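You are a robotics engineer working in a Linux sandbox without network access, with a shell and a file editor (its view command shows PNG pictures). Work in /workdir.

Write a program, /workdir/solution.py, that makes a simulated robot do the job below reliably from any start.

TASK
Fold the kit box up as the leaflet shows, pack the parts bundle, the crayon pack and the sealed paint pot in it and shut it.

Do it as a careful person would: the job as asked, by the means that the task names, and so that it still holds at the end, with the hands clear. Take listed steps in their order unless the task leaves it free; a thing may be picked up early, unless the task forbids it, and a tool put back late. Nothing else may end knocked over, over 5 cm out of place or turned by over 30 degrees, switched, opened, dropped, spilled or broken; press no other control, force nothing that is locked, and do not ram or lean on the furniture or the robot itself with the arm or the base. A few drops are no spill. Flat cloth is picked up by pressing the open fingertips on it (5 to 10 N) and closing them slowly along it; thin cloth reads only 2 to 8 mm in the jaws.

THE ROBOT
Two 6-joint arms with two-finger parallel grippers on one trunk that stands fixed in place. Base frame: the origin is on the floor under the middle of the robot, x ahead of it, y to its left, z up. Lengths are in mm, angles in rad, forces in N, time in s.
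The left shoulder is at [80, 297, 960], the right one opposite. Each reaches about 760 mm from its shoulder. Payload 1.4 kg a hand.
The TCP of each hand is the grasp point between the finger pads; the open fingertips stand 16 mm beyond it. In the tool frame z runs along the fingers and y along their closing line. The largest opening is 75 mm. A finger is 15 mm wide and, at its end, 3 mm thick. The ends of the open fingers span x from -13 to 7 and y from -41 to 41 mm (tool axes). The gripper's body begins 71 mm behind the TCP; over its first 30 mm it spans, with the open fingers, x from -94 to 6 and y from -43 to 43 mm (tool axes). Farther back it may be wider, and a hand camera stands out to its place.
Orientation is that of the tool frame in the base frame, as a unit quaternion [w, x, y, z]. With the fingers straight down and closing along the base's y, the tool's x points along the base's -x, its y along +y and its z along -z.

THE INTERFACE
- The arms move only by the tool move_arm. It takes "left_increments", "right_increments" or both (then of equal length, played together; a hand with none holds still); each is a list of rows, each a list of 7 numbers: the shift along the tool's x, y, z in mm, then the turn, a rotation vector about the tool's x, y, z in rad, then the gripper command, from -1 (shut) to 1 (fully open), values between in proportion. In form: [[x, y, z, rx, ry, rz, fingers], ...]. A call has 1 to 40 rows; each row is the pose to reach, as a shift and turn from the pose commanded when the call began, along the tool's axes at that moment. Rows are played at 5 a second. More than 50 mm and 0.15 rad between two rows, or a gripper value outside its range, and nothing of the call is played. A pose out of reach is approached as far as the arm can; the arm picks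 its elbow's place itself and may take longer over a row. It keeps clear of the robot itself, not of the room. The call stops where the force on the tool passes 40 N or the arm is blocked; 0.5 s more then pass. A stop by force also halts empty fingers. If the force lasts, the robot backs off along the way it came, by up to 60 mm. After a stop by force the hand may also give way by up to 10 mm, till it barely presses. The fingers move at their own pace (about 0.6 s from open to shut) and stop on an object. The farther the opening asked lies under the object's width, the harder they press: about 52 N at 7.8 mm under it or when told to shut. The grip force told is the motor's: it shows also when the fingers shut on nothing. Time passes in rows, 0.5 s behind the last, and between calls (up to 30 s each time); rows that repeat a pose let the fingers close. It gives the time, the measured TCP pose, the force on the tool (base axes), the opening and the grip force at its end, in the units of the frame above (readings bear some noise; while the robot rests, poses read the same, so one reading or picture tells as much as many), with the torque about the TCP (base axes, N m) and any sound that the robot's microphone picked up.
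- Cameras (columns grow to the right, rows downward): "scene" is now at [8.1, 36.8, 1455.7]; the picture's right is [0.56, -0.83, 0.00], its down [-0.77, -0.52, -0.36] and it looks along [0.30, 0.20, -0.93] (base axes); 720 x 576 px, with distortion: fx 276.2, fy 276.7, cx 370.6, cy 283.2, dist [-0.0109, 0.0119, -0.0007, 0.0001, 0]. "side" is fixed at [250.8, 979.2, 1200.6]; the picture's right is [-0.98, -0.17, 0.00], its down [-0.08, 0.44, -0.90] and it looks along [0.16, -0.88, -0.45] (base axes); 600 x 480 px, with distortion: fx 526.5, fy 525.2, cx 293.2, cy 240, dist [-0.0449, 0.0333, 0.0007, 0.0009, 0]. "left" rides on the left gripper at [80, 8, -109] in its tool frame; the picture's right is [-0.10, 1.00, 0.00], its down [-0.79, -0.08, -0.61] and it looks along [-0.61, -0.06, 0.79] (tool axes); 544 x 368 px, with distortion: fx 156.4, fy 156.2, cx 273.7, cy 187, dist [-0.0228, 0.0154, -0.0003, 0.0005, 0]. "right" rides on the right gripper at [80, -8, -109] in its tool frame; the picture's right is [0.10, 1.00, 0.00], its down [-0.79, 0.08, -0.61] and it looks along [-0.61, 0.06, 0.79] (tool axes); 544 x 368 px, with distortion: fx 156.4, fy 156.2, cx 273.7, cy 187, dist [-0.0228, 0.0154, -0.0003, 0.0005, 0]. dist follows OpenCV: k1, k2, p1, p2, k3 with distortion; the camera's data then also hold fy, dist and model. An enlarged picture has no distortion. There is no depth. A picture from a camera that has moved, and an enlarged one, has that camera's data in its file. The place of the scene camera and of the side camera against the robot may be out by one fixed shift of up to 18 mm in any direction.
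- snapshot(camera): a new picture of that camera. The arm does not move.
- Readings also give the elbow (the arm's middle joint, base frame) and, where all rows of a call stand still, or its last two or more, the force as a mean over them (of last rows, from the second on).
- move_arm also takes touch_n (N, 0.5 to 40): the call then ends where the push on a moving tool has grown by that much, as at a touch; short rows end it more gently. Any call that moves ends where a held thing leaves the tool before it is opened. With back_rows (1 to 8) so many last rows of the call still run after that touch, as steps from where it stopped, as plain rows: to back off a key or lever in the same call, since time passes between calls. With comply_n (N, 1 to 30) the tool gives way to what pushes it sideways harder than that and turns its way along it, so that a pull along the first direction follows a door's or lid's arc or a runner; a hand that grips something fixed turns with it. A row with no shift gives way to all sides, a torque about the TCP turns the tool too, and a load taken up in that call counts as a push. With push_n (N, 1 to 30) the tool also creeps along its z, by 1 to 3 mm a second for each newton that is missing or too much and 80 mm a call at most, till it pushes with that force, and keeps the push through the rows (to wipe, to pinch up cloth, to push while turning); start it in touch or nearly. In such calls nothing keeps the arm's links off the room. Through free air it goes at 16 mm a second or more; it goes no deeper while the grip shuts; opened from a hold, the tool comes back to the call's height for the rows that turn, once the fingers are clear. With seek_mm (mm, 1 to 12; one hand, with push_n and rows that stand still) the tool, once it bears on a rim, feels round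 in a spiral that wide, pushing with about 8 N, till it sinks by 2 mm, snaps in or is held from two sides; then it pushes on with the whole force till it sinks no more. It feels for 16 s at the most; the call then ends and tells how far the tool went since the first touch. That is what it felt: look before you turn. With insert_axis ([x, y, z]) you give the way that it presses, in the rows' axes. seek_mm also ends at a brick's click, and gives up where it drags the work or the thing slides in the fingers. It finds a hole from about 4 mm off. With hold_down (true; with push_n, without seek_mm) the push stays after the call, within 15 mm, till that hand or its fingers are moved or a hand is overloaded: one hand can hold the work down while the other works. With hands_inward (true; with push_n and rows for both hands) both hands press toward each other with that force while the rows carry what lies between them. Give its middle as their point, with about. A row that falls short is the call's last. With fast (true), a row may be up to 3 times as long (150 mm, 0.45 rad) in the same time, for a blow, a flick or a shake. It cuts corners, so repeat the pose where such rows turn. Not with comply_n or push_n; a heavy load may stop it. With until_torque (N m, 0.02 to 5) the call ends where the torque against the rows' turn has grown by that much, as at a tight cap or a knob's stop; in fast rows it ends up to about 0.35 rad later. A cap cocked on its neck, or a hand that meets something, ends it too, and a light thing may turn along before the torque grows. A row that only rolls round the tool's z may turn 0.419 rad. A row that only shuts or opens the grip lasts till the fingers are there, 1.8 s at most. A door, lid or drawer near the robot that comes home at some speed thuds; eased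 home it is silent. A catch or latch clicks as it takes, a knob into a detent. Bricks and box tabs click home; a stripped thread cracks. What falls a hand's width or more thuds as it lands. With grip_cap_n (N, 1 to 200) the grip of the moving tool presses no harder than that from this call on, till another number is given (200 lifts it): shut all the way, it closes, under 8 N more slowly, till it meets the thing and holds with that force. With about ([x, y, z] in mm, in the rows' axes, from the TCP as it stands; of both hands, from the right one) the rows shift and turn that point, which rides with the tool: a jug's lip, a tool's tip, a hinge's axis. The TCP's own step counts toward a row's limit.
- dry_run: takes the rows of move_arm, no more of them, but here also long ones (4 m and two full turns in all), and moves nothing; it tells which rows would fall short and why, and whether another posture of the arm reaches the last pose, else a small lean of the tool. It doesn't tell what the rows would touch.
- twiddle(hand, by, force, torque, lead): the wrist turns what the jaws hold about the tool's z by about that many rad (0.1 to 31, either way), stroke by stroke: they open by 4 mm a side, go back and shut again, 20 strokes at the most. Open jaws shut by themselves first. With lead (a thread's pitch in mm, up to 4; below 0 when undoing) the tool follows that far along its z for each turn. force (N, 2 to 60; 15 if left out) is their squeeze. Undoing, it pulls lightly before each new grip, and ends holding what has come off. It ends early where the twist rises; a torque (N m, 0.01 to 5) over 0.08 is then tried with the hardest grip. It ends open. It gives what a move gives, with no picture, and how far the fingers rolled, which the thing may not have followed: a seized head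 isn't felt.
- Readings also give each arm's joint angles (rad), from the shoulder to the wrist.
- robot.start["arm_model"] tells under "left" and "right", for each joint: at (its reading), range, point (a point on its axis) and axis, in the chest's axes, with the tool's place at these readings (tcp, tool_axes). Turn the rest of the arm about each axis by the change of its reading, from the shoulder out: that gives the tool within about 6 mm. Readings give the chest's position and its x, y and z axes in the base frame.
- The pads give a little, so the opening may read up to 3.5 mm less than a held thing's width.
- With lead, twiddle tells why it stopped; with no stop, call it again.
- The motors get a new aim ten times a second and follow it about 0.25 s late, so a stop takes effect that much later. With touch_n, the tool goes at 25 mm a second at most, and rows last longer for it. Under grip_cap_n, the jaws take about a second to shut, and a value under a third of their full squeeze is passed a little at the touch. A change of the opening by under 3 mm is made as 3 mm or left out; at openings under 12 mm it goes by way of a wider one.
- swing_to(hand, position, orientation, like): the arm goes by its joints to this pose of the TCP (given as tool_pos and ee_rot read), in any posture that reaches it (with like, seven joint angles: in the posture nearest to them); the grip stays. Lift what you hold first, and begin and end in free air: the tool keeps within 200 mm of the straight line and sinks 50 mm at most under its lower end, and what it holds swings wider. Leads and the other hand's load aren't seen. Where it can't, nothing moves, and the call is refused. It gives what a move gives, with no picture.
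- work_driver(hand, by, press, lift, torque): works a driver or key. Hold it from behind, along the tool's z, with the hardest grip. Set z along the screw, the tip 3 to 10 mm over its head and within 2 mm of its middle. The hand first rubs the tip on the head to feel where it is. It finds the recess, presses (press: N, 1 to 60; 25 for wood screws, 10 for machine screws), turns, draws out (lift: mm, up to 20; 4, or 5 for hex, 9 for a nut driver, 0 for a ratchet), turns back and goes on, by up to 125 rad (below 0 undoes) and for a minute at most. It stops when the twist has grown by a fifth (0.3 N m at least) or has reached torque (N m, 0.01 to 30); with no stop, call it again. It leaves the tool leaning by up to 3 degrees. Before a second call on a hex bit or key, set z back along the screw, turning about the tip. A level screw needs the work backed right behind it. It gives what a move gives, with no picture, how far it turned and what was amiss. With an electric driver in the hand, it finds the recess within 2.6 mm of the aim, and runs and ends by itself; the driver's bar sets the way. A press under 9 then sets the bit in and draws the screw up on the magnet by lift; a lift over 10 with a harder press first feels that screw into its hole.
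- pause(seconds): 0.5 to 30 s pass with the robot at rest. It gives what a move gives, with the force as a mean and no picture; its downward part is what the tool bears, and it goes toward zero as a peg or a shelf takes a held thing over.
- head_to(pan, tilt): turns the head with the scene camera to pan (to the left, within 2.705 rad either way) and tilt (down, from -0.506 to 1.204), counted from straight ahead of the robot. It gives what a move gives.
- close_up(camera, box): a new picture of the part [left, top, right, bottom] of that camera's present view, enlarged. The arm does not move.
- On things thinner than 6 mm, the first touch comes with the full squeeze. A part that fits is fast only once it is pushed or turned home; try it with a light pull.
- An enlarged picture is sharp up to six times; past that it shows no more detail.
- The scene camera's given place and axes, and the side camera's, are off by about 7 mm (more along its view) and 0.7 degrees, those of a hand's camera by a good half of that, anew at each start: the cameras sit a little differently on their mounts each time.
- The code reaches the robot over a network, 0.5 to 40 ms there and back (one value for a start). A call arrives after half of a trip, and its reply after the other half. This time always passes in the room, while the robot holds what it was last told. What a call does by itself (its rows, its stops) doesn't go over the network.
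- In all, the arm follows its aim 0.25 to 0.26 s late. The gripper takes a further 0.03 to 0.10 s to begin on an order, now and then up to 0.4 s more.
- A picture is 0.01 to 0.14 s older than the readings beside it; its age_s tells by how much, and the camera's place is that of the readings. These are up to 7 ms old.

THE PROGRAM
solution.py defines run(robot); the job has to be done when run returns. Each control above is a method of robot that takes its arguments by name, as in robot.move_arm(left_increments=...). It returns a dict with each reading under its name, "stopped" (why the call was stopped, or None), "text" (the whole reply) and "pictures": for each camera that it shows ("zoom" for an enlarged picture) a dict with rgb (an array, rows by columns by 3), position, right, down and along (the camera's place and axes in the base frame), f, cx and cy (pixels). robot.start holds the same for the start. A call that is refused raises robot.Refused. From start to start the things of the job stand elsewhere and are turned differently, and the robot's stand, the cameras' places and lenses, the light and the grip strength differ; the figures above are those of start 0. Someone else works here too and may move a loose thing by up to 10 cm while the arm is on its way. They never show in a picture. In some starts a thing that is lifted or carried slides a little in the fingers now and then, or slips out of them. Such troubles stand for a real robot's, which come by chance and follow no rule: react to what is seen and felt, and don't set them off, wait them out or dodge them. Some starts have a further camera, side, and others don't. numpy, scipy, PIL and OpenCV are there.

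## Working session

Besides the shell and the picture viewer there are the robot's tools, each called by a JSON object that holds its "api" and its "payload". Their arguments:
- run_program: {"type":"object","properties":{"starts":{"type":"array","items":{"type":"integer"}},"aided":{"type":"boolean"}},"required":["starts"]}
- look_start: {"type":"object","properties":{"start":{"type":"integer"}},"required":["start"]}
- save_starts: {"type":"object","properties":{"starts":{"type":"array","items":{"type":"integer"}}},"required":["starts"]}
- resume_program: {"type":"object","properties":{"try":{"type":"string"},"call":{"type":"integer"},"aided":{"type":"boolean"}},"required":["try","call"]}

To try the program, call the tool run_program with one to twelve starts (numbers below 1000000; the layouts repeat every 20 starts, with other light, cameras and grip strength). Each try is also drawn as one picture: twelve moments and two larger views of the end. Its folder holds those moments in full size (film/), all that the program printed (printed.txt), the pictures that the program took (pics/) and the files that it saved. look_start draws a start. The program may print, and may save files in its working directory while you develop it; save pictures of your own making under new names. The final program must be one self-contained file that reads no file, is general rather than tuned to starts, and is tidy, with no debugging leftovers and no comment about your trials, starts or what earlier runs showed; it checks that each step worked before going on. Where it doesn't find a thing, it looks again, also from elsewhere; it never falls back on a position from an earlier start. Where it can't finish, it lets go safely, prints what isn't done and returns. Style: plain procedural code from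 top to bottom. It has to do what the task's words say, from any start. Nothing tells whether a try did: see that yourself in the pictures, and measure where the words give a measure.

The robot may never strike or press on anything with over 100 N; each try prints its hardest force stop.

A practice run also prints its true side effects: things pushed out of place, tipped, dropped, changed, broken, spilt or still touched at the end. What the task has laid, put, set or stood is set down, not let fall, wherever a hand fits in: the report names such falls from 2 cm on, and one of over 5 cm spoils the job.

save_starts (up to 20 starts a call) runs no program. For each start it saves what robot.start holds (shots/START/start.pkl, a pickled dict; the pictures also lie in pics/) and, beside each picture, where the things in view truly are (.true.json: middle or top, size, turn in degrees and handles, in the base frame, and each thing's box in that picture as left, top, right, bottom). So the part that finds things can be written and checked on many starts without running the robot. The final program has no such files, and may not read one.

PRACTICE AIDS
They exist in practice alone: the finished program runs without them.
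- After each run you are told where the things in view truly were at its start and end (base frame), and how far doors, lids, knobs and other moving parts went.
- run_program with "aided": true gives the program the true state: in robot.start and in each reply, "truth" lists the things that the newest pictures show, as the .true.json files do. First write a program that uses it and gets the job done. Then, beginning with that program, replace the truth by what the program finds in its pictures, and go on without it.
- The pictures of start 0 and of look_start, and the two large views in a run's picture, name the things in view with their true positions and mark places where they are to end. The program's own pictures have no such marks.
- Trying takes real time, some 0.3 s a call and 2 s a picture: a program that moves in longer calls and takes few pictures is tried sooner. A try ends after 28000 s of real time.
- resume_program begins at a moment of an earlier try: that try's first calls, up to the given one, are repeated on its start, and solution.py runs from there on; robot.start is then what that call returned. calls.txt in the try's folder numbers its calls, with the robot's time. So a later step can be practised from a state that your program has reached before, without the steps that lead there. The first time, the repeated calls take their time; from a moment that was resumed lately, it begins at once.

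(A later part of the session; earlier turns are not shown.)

```bash
cd /workdir; cat see.py
```

```text
from core import *
told = lambda *a: S.get('told', lambda *a: None)(*a)  #dev

# The kit box in its own frame (u across, v toward the lid), measured flat: each panel's parent, a point
# of its hinge, the heading in which it lies from that hinge, and its outline.
CARD, SIDE = 2.7, 37.2


def mirrored(outline):
    return [(-u, v) for u, v in outline[::-1]]


def both(outline):
    return outline + mirrored(outline)


PANELS = {
    "base": (None, (0, 0), 0, both([(94.3, -81.5), (94.3, 81.5)])),
    "front wall": ("base", (0, -81.5), -90, both([(95.4, -118.7), (95.4, -87), (94.3, -81.5)])),
    "wall top": ("front wall", (0, -118.7), -90, both([(91, -125.4), (91.4, -118.7)])),
    "inner wall": ("wall top", (0, -125.4), -90,
                   both([(34.3, -160), (36, -162.8), (67.9, -162.8), (69.3, -160), (88.5, -160), (91, -125.4)])),
    "back wall": ("base", (0, 81.5), 90, both([(94.3, 81.5), (94.3, 118.5)])),
    "lid": ("back wall", (0, 118.5), 90, both([(90.3, 118.5), (90.3, 271.8)])),
    "flap": ("lid", (0, 271.8), 90, both([(84.8, 271.8), (73.4, 301.4)])),
}
for name, parent, (u, v), lies, outline in (
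        ("side", "base", (94, 0), 0, [(94, -79), (131.2, -79), (131.2, 79), (94, 79)]),
        ("front ear", "side", (113, -78.1), -90, [(97.4, -78.1), (97.4, -125.2), (119, -125.2), (129.4, -105.4), (129.4, -78.1)]),
        ("back ear", "side", (113, 78.1), 90, [(129.4, 78.1), (129.4, 103.1), (119, 123), (97.7, 123), (97.7, 78.1)]),
        ("wing", "lid", (89.4, 195), 0,
         [(89.4, 125.3), (99, 128.9), (109.5, 140.3), (118.9, 157.5), (118.9, 254.5), (89.4, 266.1)])):
    PANELS["right " + name] = (parent.replace("side", "right side"), (u, v), lies, outline)
    PANELS["left " + name] = (parent.replace("side", "left side"), (-u, v), 180 - lies, mirrored(outline))

CELL = 4
import os; TILT=float(os.environ.get('TILT',0.008)); ANG=float(os.environ.get('ANG',0.04))

# The table's tint, and the tints of all that lies on it against the table's.
BLUE = (-0.145, -0.14, 4.9)
TINTS = {"table": (0, 0), "board": (-0.03, 0.26), "white": (0.165, 0.2), "card": (0.315, 0.44),
         "yellow": (0.22, 0.9), "orange": (0.75, 0.65)}


def tray_pose(tilt, rise=0):
    """Rotation and shift of the tray, tipped back by `tilt`, with the back wall rising by `rise` from the lid (degrees)."""
    R, wall = rot(-np.radians(tilt) * X), rot(-np.radians(rise) * X)
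    return R, [0, 118.5, CARD / 2] - 37 * wall @ Y - R @ [0, 81.5, CARD / 2]


def panel_pose(name, angles):
    """Rotation and shift that take a panel from the flat blank to where these hinge angles (degrees) put it."""
    parent, (u, v), lies, _ = PANELS[name]
    if parent is None:
        return tray_pose(angles.get("tilt", 0), max(0, angles.get("tilt", 0) - max(0, angles.get("back wall", 0))))
    R0, t0 = panel_pose(parent, angles)
    R, hinge = rot(np.radians(angles.get(name, 0)) * heading(lies - 90)), np.array([u, v, CARD / 2])
    return R0 @ R, t0 + R0 @ (hinge - R @ hinge)


def project(cam, points):
    d = np.asarray(points, float) - cam["position"]
    depth = np.maximum(d @ cam["along"], 1.0)
    x, y = d @ cam["right"] / depth, d @ cam["down"] / depth
    k1, k2, p1, p2, k3 = cam.get("dist", np.zeros(5))
    r2 = np.minimum(x * x + y * y, 6.0)
    k = 1 + r2 * (k1 + r2 * (k2 + r2 * k3))
    x, y = x * k + 2 * p1 * x * y + p2 * (r2 + 2 * x * x), y * k + 2 * p2 * x * y + p1 * (r2 + 2 * y * y)
    return np.stack([cam["cx"] + cam["f"] * x, cam["cy"] + cam.get("fy", cam["f"]) * y], axis=-1)


def carried(cam, R, t):
    """The camera's data after the rigid motion x -> R x + t."""
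    return dict(cam, position=R @ cam["position"] + t, **{k: R @ cam[k] for k in ("right", "down", "along")})


def hand_picture(hand, box=None):
    """A picture of the hand's camera, with the camera's data in the tool's frame."""
    robot = S["robot"]
    cam = robot.close_up(camera=hand, box=box)["pictures"]["zoom"] if box else robot.snapshot(camera=hand)["pictures"][hand]
    p, R = chain(hand, read_joints(hand))[:2]
    cam = carried(cam, R.T, -R.T @ p)
    return dict(cam, position=S["eye"].get(hand, cam["position"]))


def in_box_frame(hand, cam):
    p, R = to_box(*chain(hand, true_joints(hand))[:2])
    return carried(cam, R, p)


def find_eye(hand):
    """Place the hand's camera against the fingers, from the open fingertips seen over the card."""
    cam = hand_picture(hand, [194, 122, 354, 230])
    half = S["reply"][hand + "_width"] / 2 + 0.85
    tips, seen = np.array([[5, -half, 16], [5, half, 16]]), []
    along, across = np.meshgrid(np.arange(-18, 16, 0.125), np.arange(-16, 16, 0.125), indexing="ij")
    for tip in tips:
        at = project(cam, tip)
        up = unit(at - project(cam, tip + [0, np.sign(tip[1]) * 1.5, -15])) * cam["f"] / 145
        side = np.array([-up[1], up[0]])
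        grid = at + along[..., None] * up + across[..., None] * side
        patch = map_coordinates(cam["rgb"][..., 0].astype(np.float32), [grid[..., 1], grid[..., 0]], order=1)
        patch = cv2.GaussianBlur(patch, (0, 0), 1.5)
        dark = (patch < np.percentile(patch, [3, 70]).mean()).astype(np.uint8)
        count, labels = cv2.connectedComponents(cv2.morphologyEx(dark, cv2.MORPH_OPEN, np.ones((9, 9))))
        finger = labels == 1 + np.argmax(np.bincount(labels[:16].ravel(), minlength=count + 1)[1:])
        top = np.nonzero(finger.any(axis=1))[0].max(initial=12)
        middle = np.nonzero(finger[top - 10:top - 4])[1].mean()
        seen.append(at + along[top, 0] * up + (middle * 0.125 - 16) * side)
    fit = least_squares(lambda d: (project(cam, tips - d) - seen).ravel(), np.zeros(3))
    if np.abs(fit.fun).max() * 145 / cam["f"] < 1.2 and np.abs(fit.x).max() < 16:
        S["eye"][hand] = cam["position"] + fit.x


def silhouette(cam, angles):
    """Points on the box's outline as this camera sees it: their panels, flat places and edge directions."""
    mask = np.zeros(cam["rgb"].shape[:2], np.uint8)
    names, places, ways = [], [], []
    for name, (_, _, _, outline) in PANELS.items():
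        R, t = panel_pose(name, angles)
        eye, flat, ring = R.T @ (cam["position"] - t), np.pad(outline, ((0, 0), (0, 1))), []
        for a, b in zip(flat, np.roll(flat, -1, axis=0)):
            length, across = np.linalg.norm(b - a), np.cross(b - a, Z)
            rim_shows = across @ (eye - a) * (across @ (a - flat.mean(axis=0))) > 0
            a, b = np.array([a, b]) + CARD * Z * ((eye[2] > 0) != rim_shows)
            ring += list(np.linspace(a, b, int(length / 20) + 2))
            for s in np.linspace(3, length - 3, int(length / 6)) if length > 12 else []:
                names.append(name), places.append(a + (b - a) * s / length), ways.append((b - a) / length)
        cv2.fillPoly(mask, [np.clip(project(cam, np.array(ring) @ R.T + t), -4000, 4000).round().astype(np.int32)], 1)
    names, places, ways = np.array(names), np.array(places), np.array(ways)
    points = folded(names, places, angles)
    at = project(cam, points)
    way = project(cam, folded(names, places + ways, angles)) - at
    normal = way[:, ::-1] * [1, -1] / np.maximum(np.linalg.norm(way, axis=1, keepdims=True), 1e-6)
    reach = 2 + 3 * cam["f"] / np.linalg.norm(points - cam["position"], axis=1, keepdims=True)
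    ahead, behind = (map_coordinates(mask, (at + s * reach * normal).T[::-1], order=0, cval=1) for s in (1, -1))
    keep = (ahead != behind) & ((points - cam["position"]) @ cam["along"] > 30)
    return names[keep], places[keep], (ways * np.where(ahead, -1, 1)[:, None])[keep]


def folded(names, places, angles):
    points = np.empty_like(places)
    for name in set(names):
        R, t = panel_pose(name, angles)
        points[names == name] = places[names == name] @ R.T + t
    return points


def fit_box(cam, angles, unknown=(), tilt=TILT):
    """Fit the box's outline to the edges of the card in a picture; folded hinges may be a little off, unknown ones far.

    Gives the box's turn and shift, its hinge angles, and a count of the outline's points that lie on an edge."""
    picture = cv2.GaussianBlur(cam["rgb"].astype(np.float32), (0, 0), 0.7)
    brown = cv2.morphologyEx(picture[..., 0] - picture[..., 2], cv2.MORPH_CLOSE, np.ones((5, 5)))
    free = [name for name in PANELS if name in unknown or angles.get(name, 0)]
    x = np.zeros(6 + len(free))
    spread = np.array([40, 40, 150 * tilt, tilt, tilt, 0.2] + [0.3 if name in unknown else ANG for name in free])

    def state(x):
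        R = rot(x[3:6])
        return carried(cam, R.T, -R.T @ x[:3]), {**angles, **{n: angles.get(n, 0) + np.degrees(a) for n, a in zip(free, x[6:])}}

    def pixels(x, places):
        view, now = state(x)
        return project(view, folded(names, places, now))

    for reach in (24, 12, 6, 3, 2):
        view, now = state(x)
        names, places, ways = silhouette(view, now)
        if len(names) < 8:
            return rot(x[3:6]), x[:3], now, 0
        at = pixels(x, places)
        way = pixels(x, places + ways) - at
        normal = way[:, ::-1] * [1, -1] / np.linalg.norm(way, axis=1, keepdims=True)
        scale = cam["f"] / ((folded(names, places, now) - view["position"]) @ view["along"])
        half = max(3, int(reach * np.median(scale)))
        steps = np.arange(-half - 2, half + 2.1, 0.5)
        profile = map_coordinates(brown, (at[:, None] + normal[:, None] * steps[:, None]).T[::-1], order=1, cval=np.nan).T
        drop, steps = np.nan_to_num(profile[:, :-4] - profile[:, 4:]), steps[2:-2]
        best = np.clip(np.argmax(drop * (1 - 0.3 * np.abs(steps) / half), axis=1), 1, len(steps) - 2)
        before, peak, after = (drop[np.arange(len(best)), best + k] for k in (-1, 0, 1))
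        fine = np.clip(0.25 * (before - after) / np.minimum(before - 2 * peak + after, -1e-6), -0.5, 0.5)
        edge = at + normal * (steps[best] + fine)[:, None]
        for _ in range(4):
            at = pixels(x, places)
            miss = ((edge - at) * normal).sum(axis=1)
            slope = np.array([((pixels(x + d, places) - at) * normal).sum(axis=1) * 1e4 for d in np.eye(len(x)) * 1e-4]).T
            weight = (peak > 22) / (1 + (miss / (scale * max(0.6, reach / 3))) ** 2) ** 2 / max(1.0, reach / 3) ** 2
            stiff = np.diag(spread ** -2.0)
            x = x + np.linalg.solve(slope.T @ (slope * weight[:, None]) + stiff, slope.T @ (weight * miss) - stiff @ x)
    good = (peak > 22) & (np.abs(miss) < np.maximum(scale, 0.8))
    crowd = (np.linalg.norm(at[:, None] - at, axis=2) < 7 * scale[:, None]).sum(axis=1)
    share = np.minimum(1, 3 / crowd) * np.isfinite(profile).all(axis=1)
    return rot(x[3:6]), x[:3], state(x)[1], int(share @ np.where(good, 1, -0.25))


def top_view(cam, centre, half, height, cell):
    """The picture as seen from straight above on the plane at that height: rows along u, columns along v."""
    u, v = np.meshgrid(*[c + np.arange(-half, half, cell) for c in centre[:2]], indexing="ij")
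    at = project(cam, np.stack([u, v, np.full(u.shape, height)], axis=-1)).astype(np.float32)
    return cv2.remap(cam["rgb"], at[..., 0], at[..., 1], cv2.INTER_LINEAR)


def tints(rgb):
    """Red over green, green over blue, and brightness, as logarithms."""
    r, g, b = np.log(cv2.GaussianBlur(rgb.astype(np.float32), (0, 0), 0.8) + 8).transpose(2, 0, 1)
    return np.stack([r - g, g - b, g], axis=-1)


def colours(cam, centre, half, height=0.0, cell=1):
    """Which cells of the top view have each of the colours, judged against the table's blue."""
    whole = tints(cam["rgb"]).reshape(-1, 3)
    blue = whole[(whole[:, 0] + whole[:, 1] < -0.2) & (whole[:, 1] < -0.02)]
    tint = tints(top_view(cam, centre, half, height, cell)) - (np.median(blue, axis=0) if len(blue) > 500 else BLUE)
    nearest = np.linalg.norm(tint[..., None, :2] - list(TINTS.values()), axis=-1).argmin(axis=-1)
    return {name: (nearest == k) & (tint[..., 2] > (0.1 if name == "white" else -1.0)) for k, name in enumerate(TINTS)}


def corners(angles):
    """Each panel's corners, with the box folded to these angles."""
    return [np.pad(outline, ((0, 0), (0, 1))) @ R.T + t for name, (_, _, _, outline) in PANELS.items()
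            for R, t in [panel_pose(name, angles)]]


def search_box(cam, angles, within, turns):
    """The turn and shift with which the box's outline best parts card from table, and how well it does."""
    half = 360
    seen = colours(cam, np.zeros(3), half + within, cell=CELL)
    image = np.float32(seen["card"]) - (seen["table"] | seen["board"])
    eye, band, found = cam["position"], np.ones((7, 7)), []
    for turn in np.radians(turns):
        mask = np.zeros((2 * half // CELL,) * 2, np.float32)
        for points in corners(angles):
            points = points @ rot(turn * Z).T
            flat = eye[:2] + (points - eye)[:, :2] * eye[2] / np.maximum(eye[2] - points[:, 2:], 0.3 * eye[2])
            cv2.fillPoly(mask, [((flat[:, ::-1] + half) / CELL).round().astype(np.int32)], 1)
        match = cv2.matchTemplate(image, 2 * mask - cv2.erode(mask, band) - cv2.dilate(mask, band), cv2.TM_CCORR)
        found.append((match.max(), turn, *(np.array(np.unravel_index(match.argmax(), match.shape)) * CELL - within)))
    score, turn, u, v = max(found)
    return rot(turn * Z), np.array([u, v, 0.0]), score


def find_box(cam, angles, free=(), tilt=TILT):
    """Fit the box where it is believed to be, and also where its colour is, in case it has been moved."""
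    fit = fit_box(cam, angles, free, tilt)
    R0, t0, _ = search_box(cam, angles, 120, range(-36, 37, 6))
    if np.linalg.norm(t0 - fit[1]) + 150 * np.linalg.norm(rotvec(R0.T @ fit[0])) > 18:
        R, t, found, count = fit_box(carried(cam, R0.T, -R0.T @ t0), angles, free, tilt)
        if count > 1.15 * fit[3] + 5:
            return R0 @ R, t0 + R0 @ t, found, count
    return fit


def shift_box(R, t):
    RB, tB = S["box"]
    S["box"] = (RB @ rot(Z * rotvec(R)[2]), tB + RB @ (t * [1, 1, 0]))


def look(hand, *free, guesses=()):
    """Bring the box's place and these hinges' angles up to date from the hand's camera. Gives the first one's angle,
    for which the fit also starts from the guesses."""
    picture = hand_picture(hand)
    R, t, angles, count = find_box(in_box_frame(hand, picture), S["angle"], free)
    fits = [(R, t, angles, count)]
    for guess in guesses:
        R1, t1, angles, count = fit_box(carried(in_box_frame(hand, picture), R.T, -R.T @ t), {**S["angle"], free[0]: guess}, free)
        fits.append((R @ R1, t + R @ t1, angles, count - 3))
    R, t, angles, count = max(fits, key=lambda fit: fit[3])
    told(hand, picture, free, guesses, fits)  #dev
    if count >= 15:
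        shift_box(R, t)
        S["angle"] = angles
    elif free:
        raise Stuck("the box is not to be seen")
    return angles[free[0]] if free else None


def scene_picture(box=None):
    """A picture of the head's camera, with the camera's data in the box's frame."""
    robot = S["robot"]
    cam = robot.close_up(camera="scene", box=box)["pictures"]["zoom"] if box else robot.snapshot(camera="scene")["pictures"]["scene"]
    return in_scene_frame(cam)


def in_scene_frame(cam):
    RB, tB = S["box"]
    return carried(carried(cam, *S["head error"]), RB.T, -RB.T @ tB)


def spot_box():
    """With both arms parked, the head's camera finds the box anywhere before the robot. Gives the picture."""
    for hand in HANDS:
        park(hand)
    for pan in (0.15, 0.7, -0.4):
        S["reply"] = S["robot"].head_to(pan=pan, tilt=1.05)
        raw = S["robot"].snapshot(camera="scene")["pictures"]["scene"]
        S["box"] = (np.eye(3), np.array([400, 120, TABLE]))
        shift_box(*search_box(in_scene_frame(raw), S["angle"], 320, range(0, 360, 5))[:2])
        R, t, _, count = fit_box(in_scene_frame(raw), S["angle"])
        shift_box(R, t)
        if count >= 40:
            return raw
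    raise Stuck("the box is not to be seen")


def map_table(raw):
    """Maps of the table: the distance to the leaflet and the board of goods, and the distance inside its edge."""
    seen = colours(carried(carried(raw, *S["head error"]), np.eye(3), -TABLE * Z), np.array([500, 0]), 700, cell=CELL)
    blank = np.zeros(seen["table"].shape, np.uint8)
    for points in corners({}):
        cv2.fillPoly(blank, [cells(S["box"][1] + points @ S["box"][0].T)[:, ::-1].round().astype(np.int32)], 1)
    blank[:int(cells(np.array([215, 0]))[0])] = 1
    blank = cv2.dilate(blank, np.ones((3, 3))) > 0
    things = np.uint8((seen["white"] | seen["board"] | seen["yellow"]) & ~blank)
    things = cv2.morphologyEx(cv2.morphologyEx(things, cv2.MORPH_OPEN, np.ones((3, 3))), cv2.MORPH_CLOSE, np.ones((9, 9)))
    table = cv2.morphologyEx(things | seen["table"] | blank, cv2.MORPH_CLOSE, np.ones((5, 5)))
    depth = lambda mask: CELL * (cv2.distanceTransform(mask, cv2.DIST_L2, 5) - cv2.distanceTransform(1 - mask, cv2.DIST_L2, 5))
    S.update(clear=-depth(things), table=depth(table))


def cells(points):
    return (points[..., :2] - [-200, -700]) / CELL


def lookup(name, points):
    """A map's values at these points of the base frame."""
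    return map_coordinates(S[name], np.moveaxis(cells(points), -1, 0), order=1, mode="nearest")


def fit_arms(looks, box):
    """The joints' offsets and the box's place that explain where the cameras saw the tools."""
    def misses(x):
        RB, rows = rot(Z * x[3]) @ box[0], []
        for hand, q, p, R in looks:
            p1, R1 = chain(hand, q + x[4:].reshape(2, 6)[HANDS.index(hand)])[:2]
            rows += [p1 - box[1] - x[:3] - RB @ p, 150 * rotvec(R1 @ (RB @ R).T)]
        return np.concatenate(rows + [x[:4] / [12, 12, 3, 0.03], x[4:] / np.tile([0.025, 0.03, 0.03, 0.04, 0.04, 0.06], 2)])

    fit = least_squares(misses, np.zeros(16), loss="soft_l1", f_scale=2.0)
    S["box"] = (rot(Z * fit.x[3]) @ box[0], box[1] + fit.x[:3])
    for hand, offset in zip(HANDS, fit.x[4:].reshape(2, 6)):
        S["goal"][hand] = S["goal"][hand] + offset - S["offset"][hand]
        S["offset"][hand] = offset
    return np.abs(fit.fun[:-16]).max()


def calibrate():
    """Both hands look at the flat blank from several postures, which tells how arms and cameras differ from their readings."""
    S["head error"] = (np.eye(3), np.zeros(3))
    spot_box()
    box, looks, miss = S["box"], [], 0
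    views = {"right": (((0, 0, 45), 0, 0, 0), ((-40, 40, 50), -50, 10, 60), ((0, -40, 45), 50, 10, -60)),
             "left": (((0, 0, 45), 0, 0, 0), ((-30, -30, 45), 60, 22, 150), ((40, -30, 45), -60, 22, -90),
                      ((10, 20, 50), -10, 25, 0))}
    for hand in ("right", "left"):
        for p, turn, lean, way in views[hand]:
            back, far = toward_shoulder(hand, p)
            R = rot(np.radians(lean) * heading(back + way + 90)) @ axes(back + turn, np.clip((far - 420) / 4, 0, 35), back)
            leg = step(p + max(0, far - 565) * heading(back), R, 75)
            if hand not in S["eye"] or not any(seen[0] == hand for seen in looks):
                travel(hand, leg)
            elif margins(hand, {0: [leg]}, place()[None]).min() > 0:
                follow(hand, dict(leg, wait=1))
            if hand not in S["eye"]:
                find_eye(hand)
            R, t, _, count = find_box(in_box_frame(hand, hand_picture(hand)), {}, tilt=0.05)
            if count >= 50 and hand in S["eye"]:
                tcp, tool = to_box(*chain(hand, true_joints(hand))[:2])
                looks.append((hand, read_joints(hand), R.T @ (tcp - t), R.T @ tool))
                miss = fit_arms(looks, box)
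            else:
                shift_box(R, t)
            print("  cal", hand[0], count, t, "%.1f" % miss, S["eye"].get(hand))  #dev
        park(hand)
    true = S["box"]
    raw = spot_box()
    if len(looks) < 5 or miss > 8 or np.linalg.norm(S["box"][1] - box[1]) + 150 * np.linalg.norm(rotvec(box[0].T @ S["box"][0])) > 10:
        raise Stuck("the looks at the blank don't agree")
    R = true[0] @ S["box"][0].T
    S["head error"], S["box"] = (R, true[1] - R @ S["box"][1]), true
    map_table(raw)


def place():
    """The box's x, y and heading (degrees)."""
    return np.array([*S["box"][1][:2], np.degrees(rotvec(S["box"][0])[2])])


def frames(places):
    return rot(np.radians(places[:, 2:]) * Z), np.column_stack([places[:, :2], np.full(len(places), S["box"][1][2])])


def margins(hand, options, places):
    """For each option's legs and each place of the box: the least room to the joints' limits, the robot's shelf and the
    things on the table (rad, or 100 mm)."""
    (RB, tB), rooms = frames(places), []
    for legs in options.values():
        R = RB[:, None] @ [leg["R"] for leg in legs]
        tips = tB[:, None] + [leg["p"] for leg in legs] @ RB.swapaxes(1, 2)
        p = tips - np.einsum("nmij,mj->nmi", R, [leg["point"] for leg in legs])
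        balls = p[:, :, None] + HAND_BALLS[:, :3] @ R.swapaxes(2, 3)
        gap = (np.hypot(*np.maximum(balls[..., ::2] - SHELF, 0).T).T - HAND_BALLS[:, 3]).min(axis=2)
        gap += [2 * leg["push"][2] for leg in legs]
        if "clear" in S:
            gap = np.minimum(gap, lookup("clear", tips) + 0.6 * (tips[..., 2] - TABLE) - 8)
        rooms.append(np.minimum(solve(hand, p, R)[1], gap / 100).min(axis=1))
    return np.array(rooms)
```

```bash
cd /workdir; sed -n 1,300p job.py
```

```text
from dev import *

# Places (x, y, heading) to which the box may be carried.
PLACES = np.stack(np.meshgrid(np.arange(320, 490, 10), np.arange(0, 270, 10), np.arange(20, 56, 4)), axis=-1).reshape(-1, 3)
NOSE = (6, 3.3, 16)
CREASE_PUSH = (0, 0, -25)
OVERBEND = {"left": 152, "right": 144}


def best(hand, options):
    """The first of these options that leaves the arm enough room, else the one that leaves most."""
    return list(options)[np.minimum(margins(hand, options, place()[None])[:, 0], 0.15).argmax()]


def best_place(stages, grips, lid_up=False):
    """Where the box leaves most room for these stages and keeps clear of all else, and the grip that takes it there.
    None where it is better left."""
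    places = np.vstack([place(), PLACES])
    RB, tB = frames(places)
    spots = lambda points: tB[:, None] + np.array(points) @ RB.swapaxes(1, 2)
    room = np.min([margins(*stage, places).max(axis=0) for stage in stages], axis=0)
    if lid_up:
        room = np.minimum(room, (spots([(-119, 240, 0)])[:, 0, 0] - SHELF[0]) / 100)
    outline = np.concatenate([(points + np.roll(points, 1, axis=0) * k) / (1 + k) for points in corners(S["angle"]) for k in (0, 1)])
    clear = (lookup("clear", spots(outline)) + 0.6 * outline[:, 2]).min(axis=1) - 4
    borne = lookup("table", spots([(u, v, 0) for u in (-94, 94) for v in (-81, 118)])).min(axis=1) + 25
    held = margins(*grips, places)
    held = np.minimum(held, held[:, :1])
    score = np.min([room, held.max(axis=0) + 0.08, clear / 100, borne / 100, np.full(len(room), 0.25)], axis=0)
    k = (score - np.linalg.norm((places - places[0]) * [1, 1, 3], axis=1) / 4000).argmax()
    print("  place", places[0].round(), "%.2f ->" % room[0], places[k].round(), (100 * np.array([room[k], held.max(axis=0)[k], clear[k] / 100, borne[k] / 100])).round())  #dev
    if room[0] < 0.1 and score[k] > room[0] + 0.04:
        return places[k], grips[1][list(grips[1])[held[:, k].argmax()]][0]


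def carry(hand, target):
    """Slide the box, which this hand holds, to another place."""
    leg = aimed(hand, pace=14, wait=2)
    S["box"] = tuple(part[0] for part in frames(target[None]))
    follow(hand, leg)
    settle(hand, 2); say(hand, "carried")


def pinch(hand, leg, thick=CARD):
    """From before it, take the card between the fingertips."""
    follow(hand, backed(leg, 6, opening=44, pace=15), dict(leg, opening=26, pace=5), dict(leg, opening=0, wait=3), grip_cap_n=200); say(hand, "pinch")
    if not thick - 2 < width(hand) < thick + 3:
        raise Stuck("the fingers did not get hold of the card")


def let_go(hand, opening=34, back=45):
    leg = aimed(hand, opening=opening)
    follow(hand, dict(leg, wait=2), backed(leg, back)); say(hand, "off")
    S["holds"] = S["holds"] and hand == "left"


def take_wall(hand, leg, thick=CARD, back=42):
    travel(hand, backed(leg, back, opening=44), 62)
    look(hand)
    pinch(hand, leg, thick)


def facing(lean, aside):
    """The right hand's axes at the front wall: closing across it, leaning out by `lean` and to the left by `aside`."""
    return rot(np.radians(lean) * X) @ axes(180, aside, 180)


def at_front(*poses):
    """The right hand's options for these poses (u, v, z, lean) at the front wall."""
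    return "right", {aside: [step(p, facing(lean, aside), 0, (6, 0, 16)) for *p, lean in poses] for aside in range(10, 41, 6)}


def front_grips():
    return at_front((-10, -79, 22, 0), (-10, -79, 62, 0))


def hold_front():
    """The right hand holds the box by its front wall."""
    if not S["holds"]:
        take_wall("right", front_grips()[1][best(*front_grips())][0], 8.4)
        S["holds"] = True


def arrange(*stages):
    """Where these stages would leave the arms too little room, carry the box by a wall to a better place."""
    lid_up = S["angle"].get("back wall", 0) > 20
    sides = [(u, lean) for u, which in zip((-94, 94), HANDS) for lean in (0, 15, 30) if S["angle"].get(which + " side", 0) > 60]
    grips = front_grips() if lid_up else ("left", {(u, lean): [step([u, 0, z], axes(90, lean, 90)) for z in (20, 60)] for u, lean in sides})
    found = sides and best_place(stages, grips, lid_up)
    if found and lid_up:
        hold_front()
        carry("right", found[0])
    elif found:
        take_wall("left", found[1])
        carry("left", found[0])
        let_go("left")


def inner_tip(side, width):
    return (0, side * (width / 2 + 1.6), 16)


def outer_pad(side, width):
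    return (0, -side * width / 2, 16)


def raised(leg, by, **more):
    return dict(leg, p=leg["p"] + by * Z, push=np.zeros(3), **more)


def pin(leg):
    """Set one of the left fingertips down on the card, then press."""
    follow("left", raised(leg, 5, pace=12))
    settle("left")
    follow("left", raised(leg, -2, pace=3), dict(leg, pace=4)); say("left", "pin", leg["point"])


def side_hinge(which):
    """The middle of a side's hinge, and the heading from there into the box."""
    return (np.array([-94, 0, CARD]), 0) if which == "left" else (np.array([94, 0, CARD]), 180)


def by_rim(hinge, inward, side, angle, radius=19, push=0, **more):
    """The left hand's leg that holds a side at this angle, with the fingertips that far from its hinge."""
    along = np.sin(np.radians(angle)) * Z - np.cos(np.radians(angle)) * heading(inward)
    return step(hinge - CARD / 2 * Z + radius * along, axes(inward + 90 * side, max(angle - 90, -4), inward), 0,
                push=(0, 0, -push), **more)


def side_stage(which):
    hinge, inward = side_hinge(which)
    return "left", {side: [step(hinge - 44 * heading(inward), axes(inward + 90 * side, -6, inward), 44, outer_pad(side, 44), CREASE_PUSH)]
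                    + [by_rim(hinge, inward, side, *pose) for pose in ((76, 58), (90,), (120,), (OVERBEND[which],))] for side in (1, -1)}


def crease(hinge, inward, side):
    """With one fingertip on the card beside a side's hinge, the other lifts the edge beyond it. Tells whether it held."""
    R = lambda lean: axes(inward + 90 * side, lean, inward)
    tip = lambda w=None: inner_tip(side, width("left") if w is None else w)
    spot, span, down = hinge + 5 * heading(inward), SIDE + 1.8, CREASE_PUSH
    pin(step(spot, R(-3.3), span + 7, tip(span + 7), down))
    follow("left", *[step(spot, None, span + k, tip(span + max(k, 0)), down, wait=2 * (k == -9)) for k in (3.7, 0.4, -3, -9)],
           grip_cap_n=19); say("left", "squeezed", tip())
    for lean in (24, 36):
        move("left", spot, R(lean), span - 9, tip(), down, pace=12); say("left", f"crease {lean}", tip())
    held = width("left") > span - 7.7
    follow("left", step(spot, None, None, tip(), pace=10), step(spot + 16 * Z, None, None, tip(), pace=8)); say("left", "up", tip())
    return held


def scoop(hinge, inward, side):
    """Take a slightly raised side by its rim, and fold it up. Tells whether the fingers had it."""
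    n, foot, R = heading(inward), hinge * [1, 1, 0], axes(inward + 90 * side, -6, inward)
    under = lambda out, z, w, **more: step(foot - (SIDE + out) * n + z * Z, R, w, outer_pad(side, w), **more)
    rim = lambda angle, **more: by_rim(hinge, inward, side, angle, 25, **more)
    follow("left", under(3, 22, 44, pace=20), under(3, 6, 44, pace=10))
    settle("left")
    follow("left", under(1, 0, 44, pace=3, wait=1))
    follow("left", under(-4, 1, 26, pace=4, wait=2), under(-9, 7, 14, pace=4, wait=2), grip_cap_n=200)
    follow("left", step(foot - 10 * n + 18 * Z, R, 0, pace=7), rim(85, pace=7, wait=1)); say("left", "scooped")
    follow("left", rim(105), rim(120, wait=4)); say("left", "over")
    held = width("left") > 0.8
    follow("left", rim(100), rim(76))
    let_go("left", 44, 33)
    return held


def overbend(hinge, inward, side, most):
    """Take a standing side by its face and lay it far over, so that it springs back to upright."""
    rim = lambda angle, **more: by_rim(hinge, inward, side, angle, **more)
    pinch("left", rim(70))
    follow("left", rim(100), rim(120, push=2), rim(132, push=4, pace=15), rim(most, push=6, pace=15, wait=25)); say("left", "bent")
    held = width("left") > 0.8
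    follow("left", rim(130), rim(110), rim(86))
    let_go("left", 40)
    if not held:
        raise Stuck("the side slipped out of the fingers")


def fold_side(which, later):
    arrange(side_stage(which), *later)
    name, (hinge, inward), side = which + " side", side_hinge(which), best(*side_stage(which))
    travel("left", step(hinge + 55 * Z, axes(inward + 90 * side), 46, inner_tip(side, 46)))
    look("left")
    if S["angle"].get(name, 0) < 35:
        held = crease(hinge, inward, side)
        S["angle"][name] = 15 if held else 5
        if not held or not scoop(hinge, inward, side):
            raise Stuck(f"the {name} did not come up")
        S["angle"][name] = 58
        look("left")
    overbend(hinge, inward, side, OVERBEND[which])
    S["angle"][name] = 82


EAR_PATHS = {  # From the wall's corner, inward and outward: the pinned tip, the lean, and the other tip's way and tilt.
    "front": ((55, 12), 5, ((-21, 12, 0), (-14, 20, 0), (-7, 28, 0), (1, 33, 0), (9, 35, 0), (15, 35, 0), (21, 33, 0), (26, 29, 0),
                            (28, 24, 0), (27, 15, 0), (23, 6, 0), (19.5, -3, 0), (17, -11, 0))),
    "back": ((55, -3), 7, ((-16, 22, 20), (-7, 30, 26), (2, 35, 30), (10, 36, 30), (17, 34, 30), (24, 30, 30), (29, 23, 30),
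                           (31, 14, 27), (29, 4, 20), (26, -6, 10), (22, -15, 3), (18, -22, 0), (15.5, -25, 0)))}


def ear_legs(which, end):
    flip = np.array([1 if which == "left" else -1, 1 if end == "back" else -1])
    pivot, lean, path = EAR_PATHS[end]
    spot, legs = np.array([*(flip * (np.array([-94, 78.1]) + pivot)), CARD]), []
    for x, y, tilt in path:
        d = flip * np.subtract(pivot, (x, y))
        way, w = np.degrees(np.arctan2(d[1], d[0])), np.hypot(*d) / np.cos(np.radians(lean)) - 1.6
        legs.append(step(spot, axes(way + 90 * flip[0], lean, way) @ rot(-np.radians(tilt) * Y), w,
                         np.add(inner_tip(flip[0], w), [min(tilt, 6), 0, 0]), (0, 0, -16), pace=15))
    return legs


def ear_stage(which, end):
    legs = ear_legs(which, end)
    return "left", {0: legs[::3] + [raised(legs[0], 50), raised(legs[7], 50)]}


def fold_ear(which, end, later):
    """One fingertip holds the card down while the other goes round the ear's hinge."""
    arrange(ear_stage(which, end), *later)
    name, legs = f"{which} {end} ear", ear_legs(which, end)
    travel("left", raised(legs[0], 50))
    look("left")
    pin(legs[0])
    follow("left", *legs[1:], grip_cap_n=200); say("left", "swept", legs[-1]["point"])
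    follow("left", dict(legs[-1], wait=25), *[dict(leg, pace=25) for leg in legs[11:6:-1]], raised(legs[7], 0), raised(legs[7], 50)); say("left", "off")
    S["angle"][name] = 72 if end == "front" else 92
    if look("left", name, guesses=(25,)) < (55 if end == "front" else 80):
        raise Stuck(f"the {name} does not stay in")


def tipped(tilt, push=(0, 0, 0), pace=25.0, out=18):
    """The left hand's leg that tips the box, held by its right side, about the lid's hinge."""
    R, pivot, lean = rot(-np.radians(tilt) * X), np.array([0, 121.0, 0]), rot(np.radians(out) * Y)
    return step(pivot + R @ ([94, 54, 1] + lean @ (10 * Z) - pivot), R @ lean @ axes(90, 22, 90), 0, push=push, pace=pace)


def front_stages():
    return (("left", {0: [backed(tipped(0), 58), tipped(0), tipped(32), tipped(0, out=0)]}),
            at_front((-25, -150, 190, 10), (-25, -126, 110, 10), (-25, -94, 55, 5), (-25, -75, 10, 0)))


def guide(hand, legs, extra=0, within=3.5, tries=2, shift=lambda: 0):
    """Follow the legs against a load, pushing harder where the hand falls short. Gives that extra push."""
    for leg in legs:
        for _ in range(tries):
            follow(hand, dict(leg, p=leg["p"] + shift(), push=leg["push"] + extra))
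            miss, arms = leg["p"] + shift() - where(hand, leg["point"]), levers(hand, S["goal"][hand], leg["point"])
            extra = np.clip(extra + 0.8 * np.linalg.solve(arms.T / STIFF @ arms, miss / 1000), -9, 9); say(hand, f"guide {miss.round()} {extra.round()}", leg["point"])
            if np.linalg.norm(miss) < within:
                break
    return extra


def raise_front(aside):
    """The left hand tips the box and lowers it again past the right hand's fingers."""
    beside = lambda v, z, lean, **more: step([-25, v, z], facing(lean, aside), 0, NOSE, **more)
    follow("left", *[tipped(t) for t in (8, 16, 24, 32)]); say("left", "tipped")
    travel("right", beside(-150, 190, 10), 190)
    follow("right", beside(-140, 108, 10), beside(-126, 108, 10)); say("right", "beside", NOSE)
    pic((0, -40, 60), 150)
    path = np.array([(32, -126, 108, 10), (24, -120, 104, 10), (16, -115, 92, 10), (8, -106, 76, 8), (0, -94, 55, 5)])
    for rows in np.linspace(path[:-1], path[1:], 4, axis=1)[:, 1:]:
        legs = {"left": [tipped(t, (0, -2, 0), pace=99) for t in rows[:, 0]],
                "right": [beside(*row, push=(0, 2, 2), pace=99) for row in rows[:, 1:]]}
        send({hand: motor_rows(hand, path_goals(hand, legs[hand])) for hand in HANDS}); say("right", "lower", NOSE)
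    follow("left", tipped(0, (0, -2, -8)))
    follow("left", tipped(0, (0, -4, -12), out=-1)); say("left", "upright")
    pic((0, -40, 40), 130)


def roll_over(aside):
    """The right hand's inner finger rolls the wall's top over and down, the other follows outside the wall."""
    leg = lambda v, z, w, push, **more: step([-25, v, z], facing(0, aside), w, (6, w / 2 + 3.3, 16), push, pace=7, **more)
    arc = lambda a, force: leg(-82.5 + 30 * np.sin(np.radians(a)), 39 + 30 * np.cos(np.radians(a)), 40,
                               force * np.array([0, np.cos(np.radians(a + 15)), -np.sin(np.radians(a + 15))]))
    extra = guide("right", [arc(0, 3), arc(20, 6.5)])
    extra = guide("right", [arc(36, 8), arc(48, 9), leg(-61, 55, 40, (0, 6, -9))], extra, tries=3)
    extra = guide("right", [leg(-65, 47, 40, (0, 3, -14)), leg(-65, 39, 40, (0, 2, -18), wait=3)], extra, tries=3)
    pic((0, -80, 30), 110)
    guide("right", [leg(-56, 34, 38, (0, 1, -8)), leg(-55, 26, 34, (0, -1, -8)), leg(-57, 14, 28, (0, 0, -7)), leg(-59, 4, 24, (0, 0, -4))])
    pic((0, -80, 30), 110)


def click_home(aside):
    """Squeeze the double wall, then press on its top till the tabs click into their slots."""
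    leg = lambda z, w, force=0, v=0, **more: step([-25, v - 79, z], facing(0, aside), w, (6, 0, 16), (0, 0, -force), **more)
    for v in (1, -1.5, 3.5):
        follow("right", *[leg(3, w, 3, pace=4, wait=1) for w in (22, 18, 14, 10)], leg(3, 0, 3, wait=3), grip_cap_n=200); say("right", "squeezed", (6, 0, 16))
        if not 6 < width("right") < 11:
            raise Stuck("the front wall did not roll over")
        follow("left", tipped(0, (0, 0, -6), out=0))
        follow("right", leg(4, 0, 0, wait=2))
        shift_box(np.eye(3), (where("right", (6, 0, 16)) - [0, -79, 0]) * Y); say("right", "wall", (6, 0, 16))
        if not S["clicks"]:
            follow("right", leg(4, 24, wait=2), leg(52, 24))
            anchor("right")
            follow("right", leg(50, 0, 0, v, wait=2))
```

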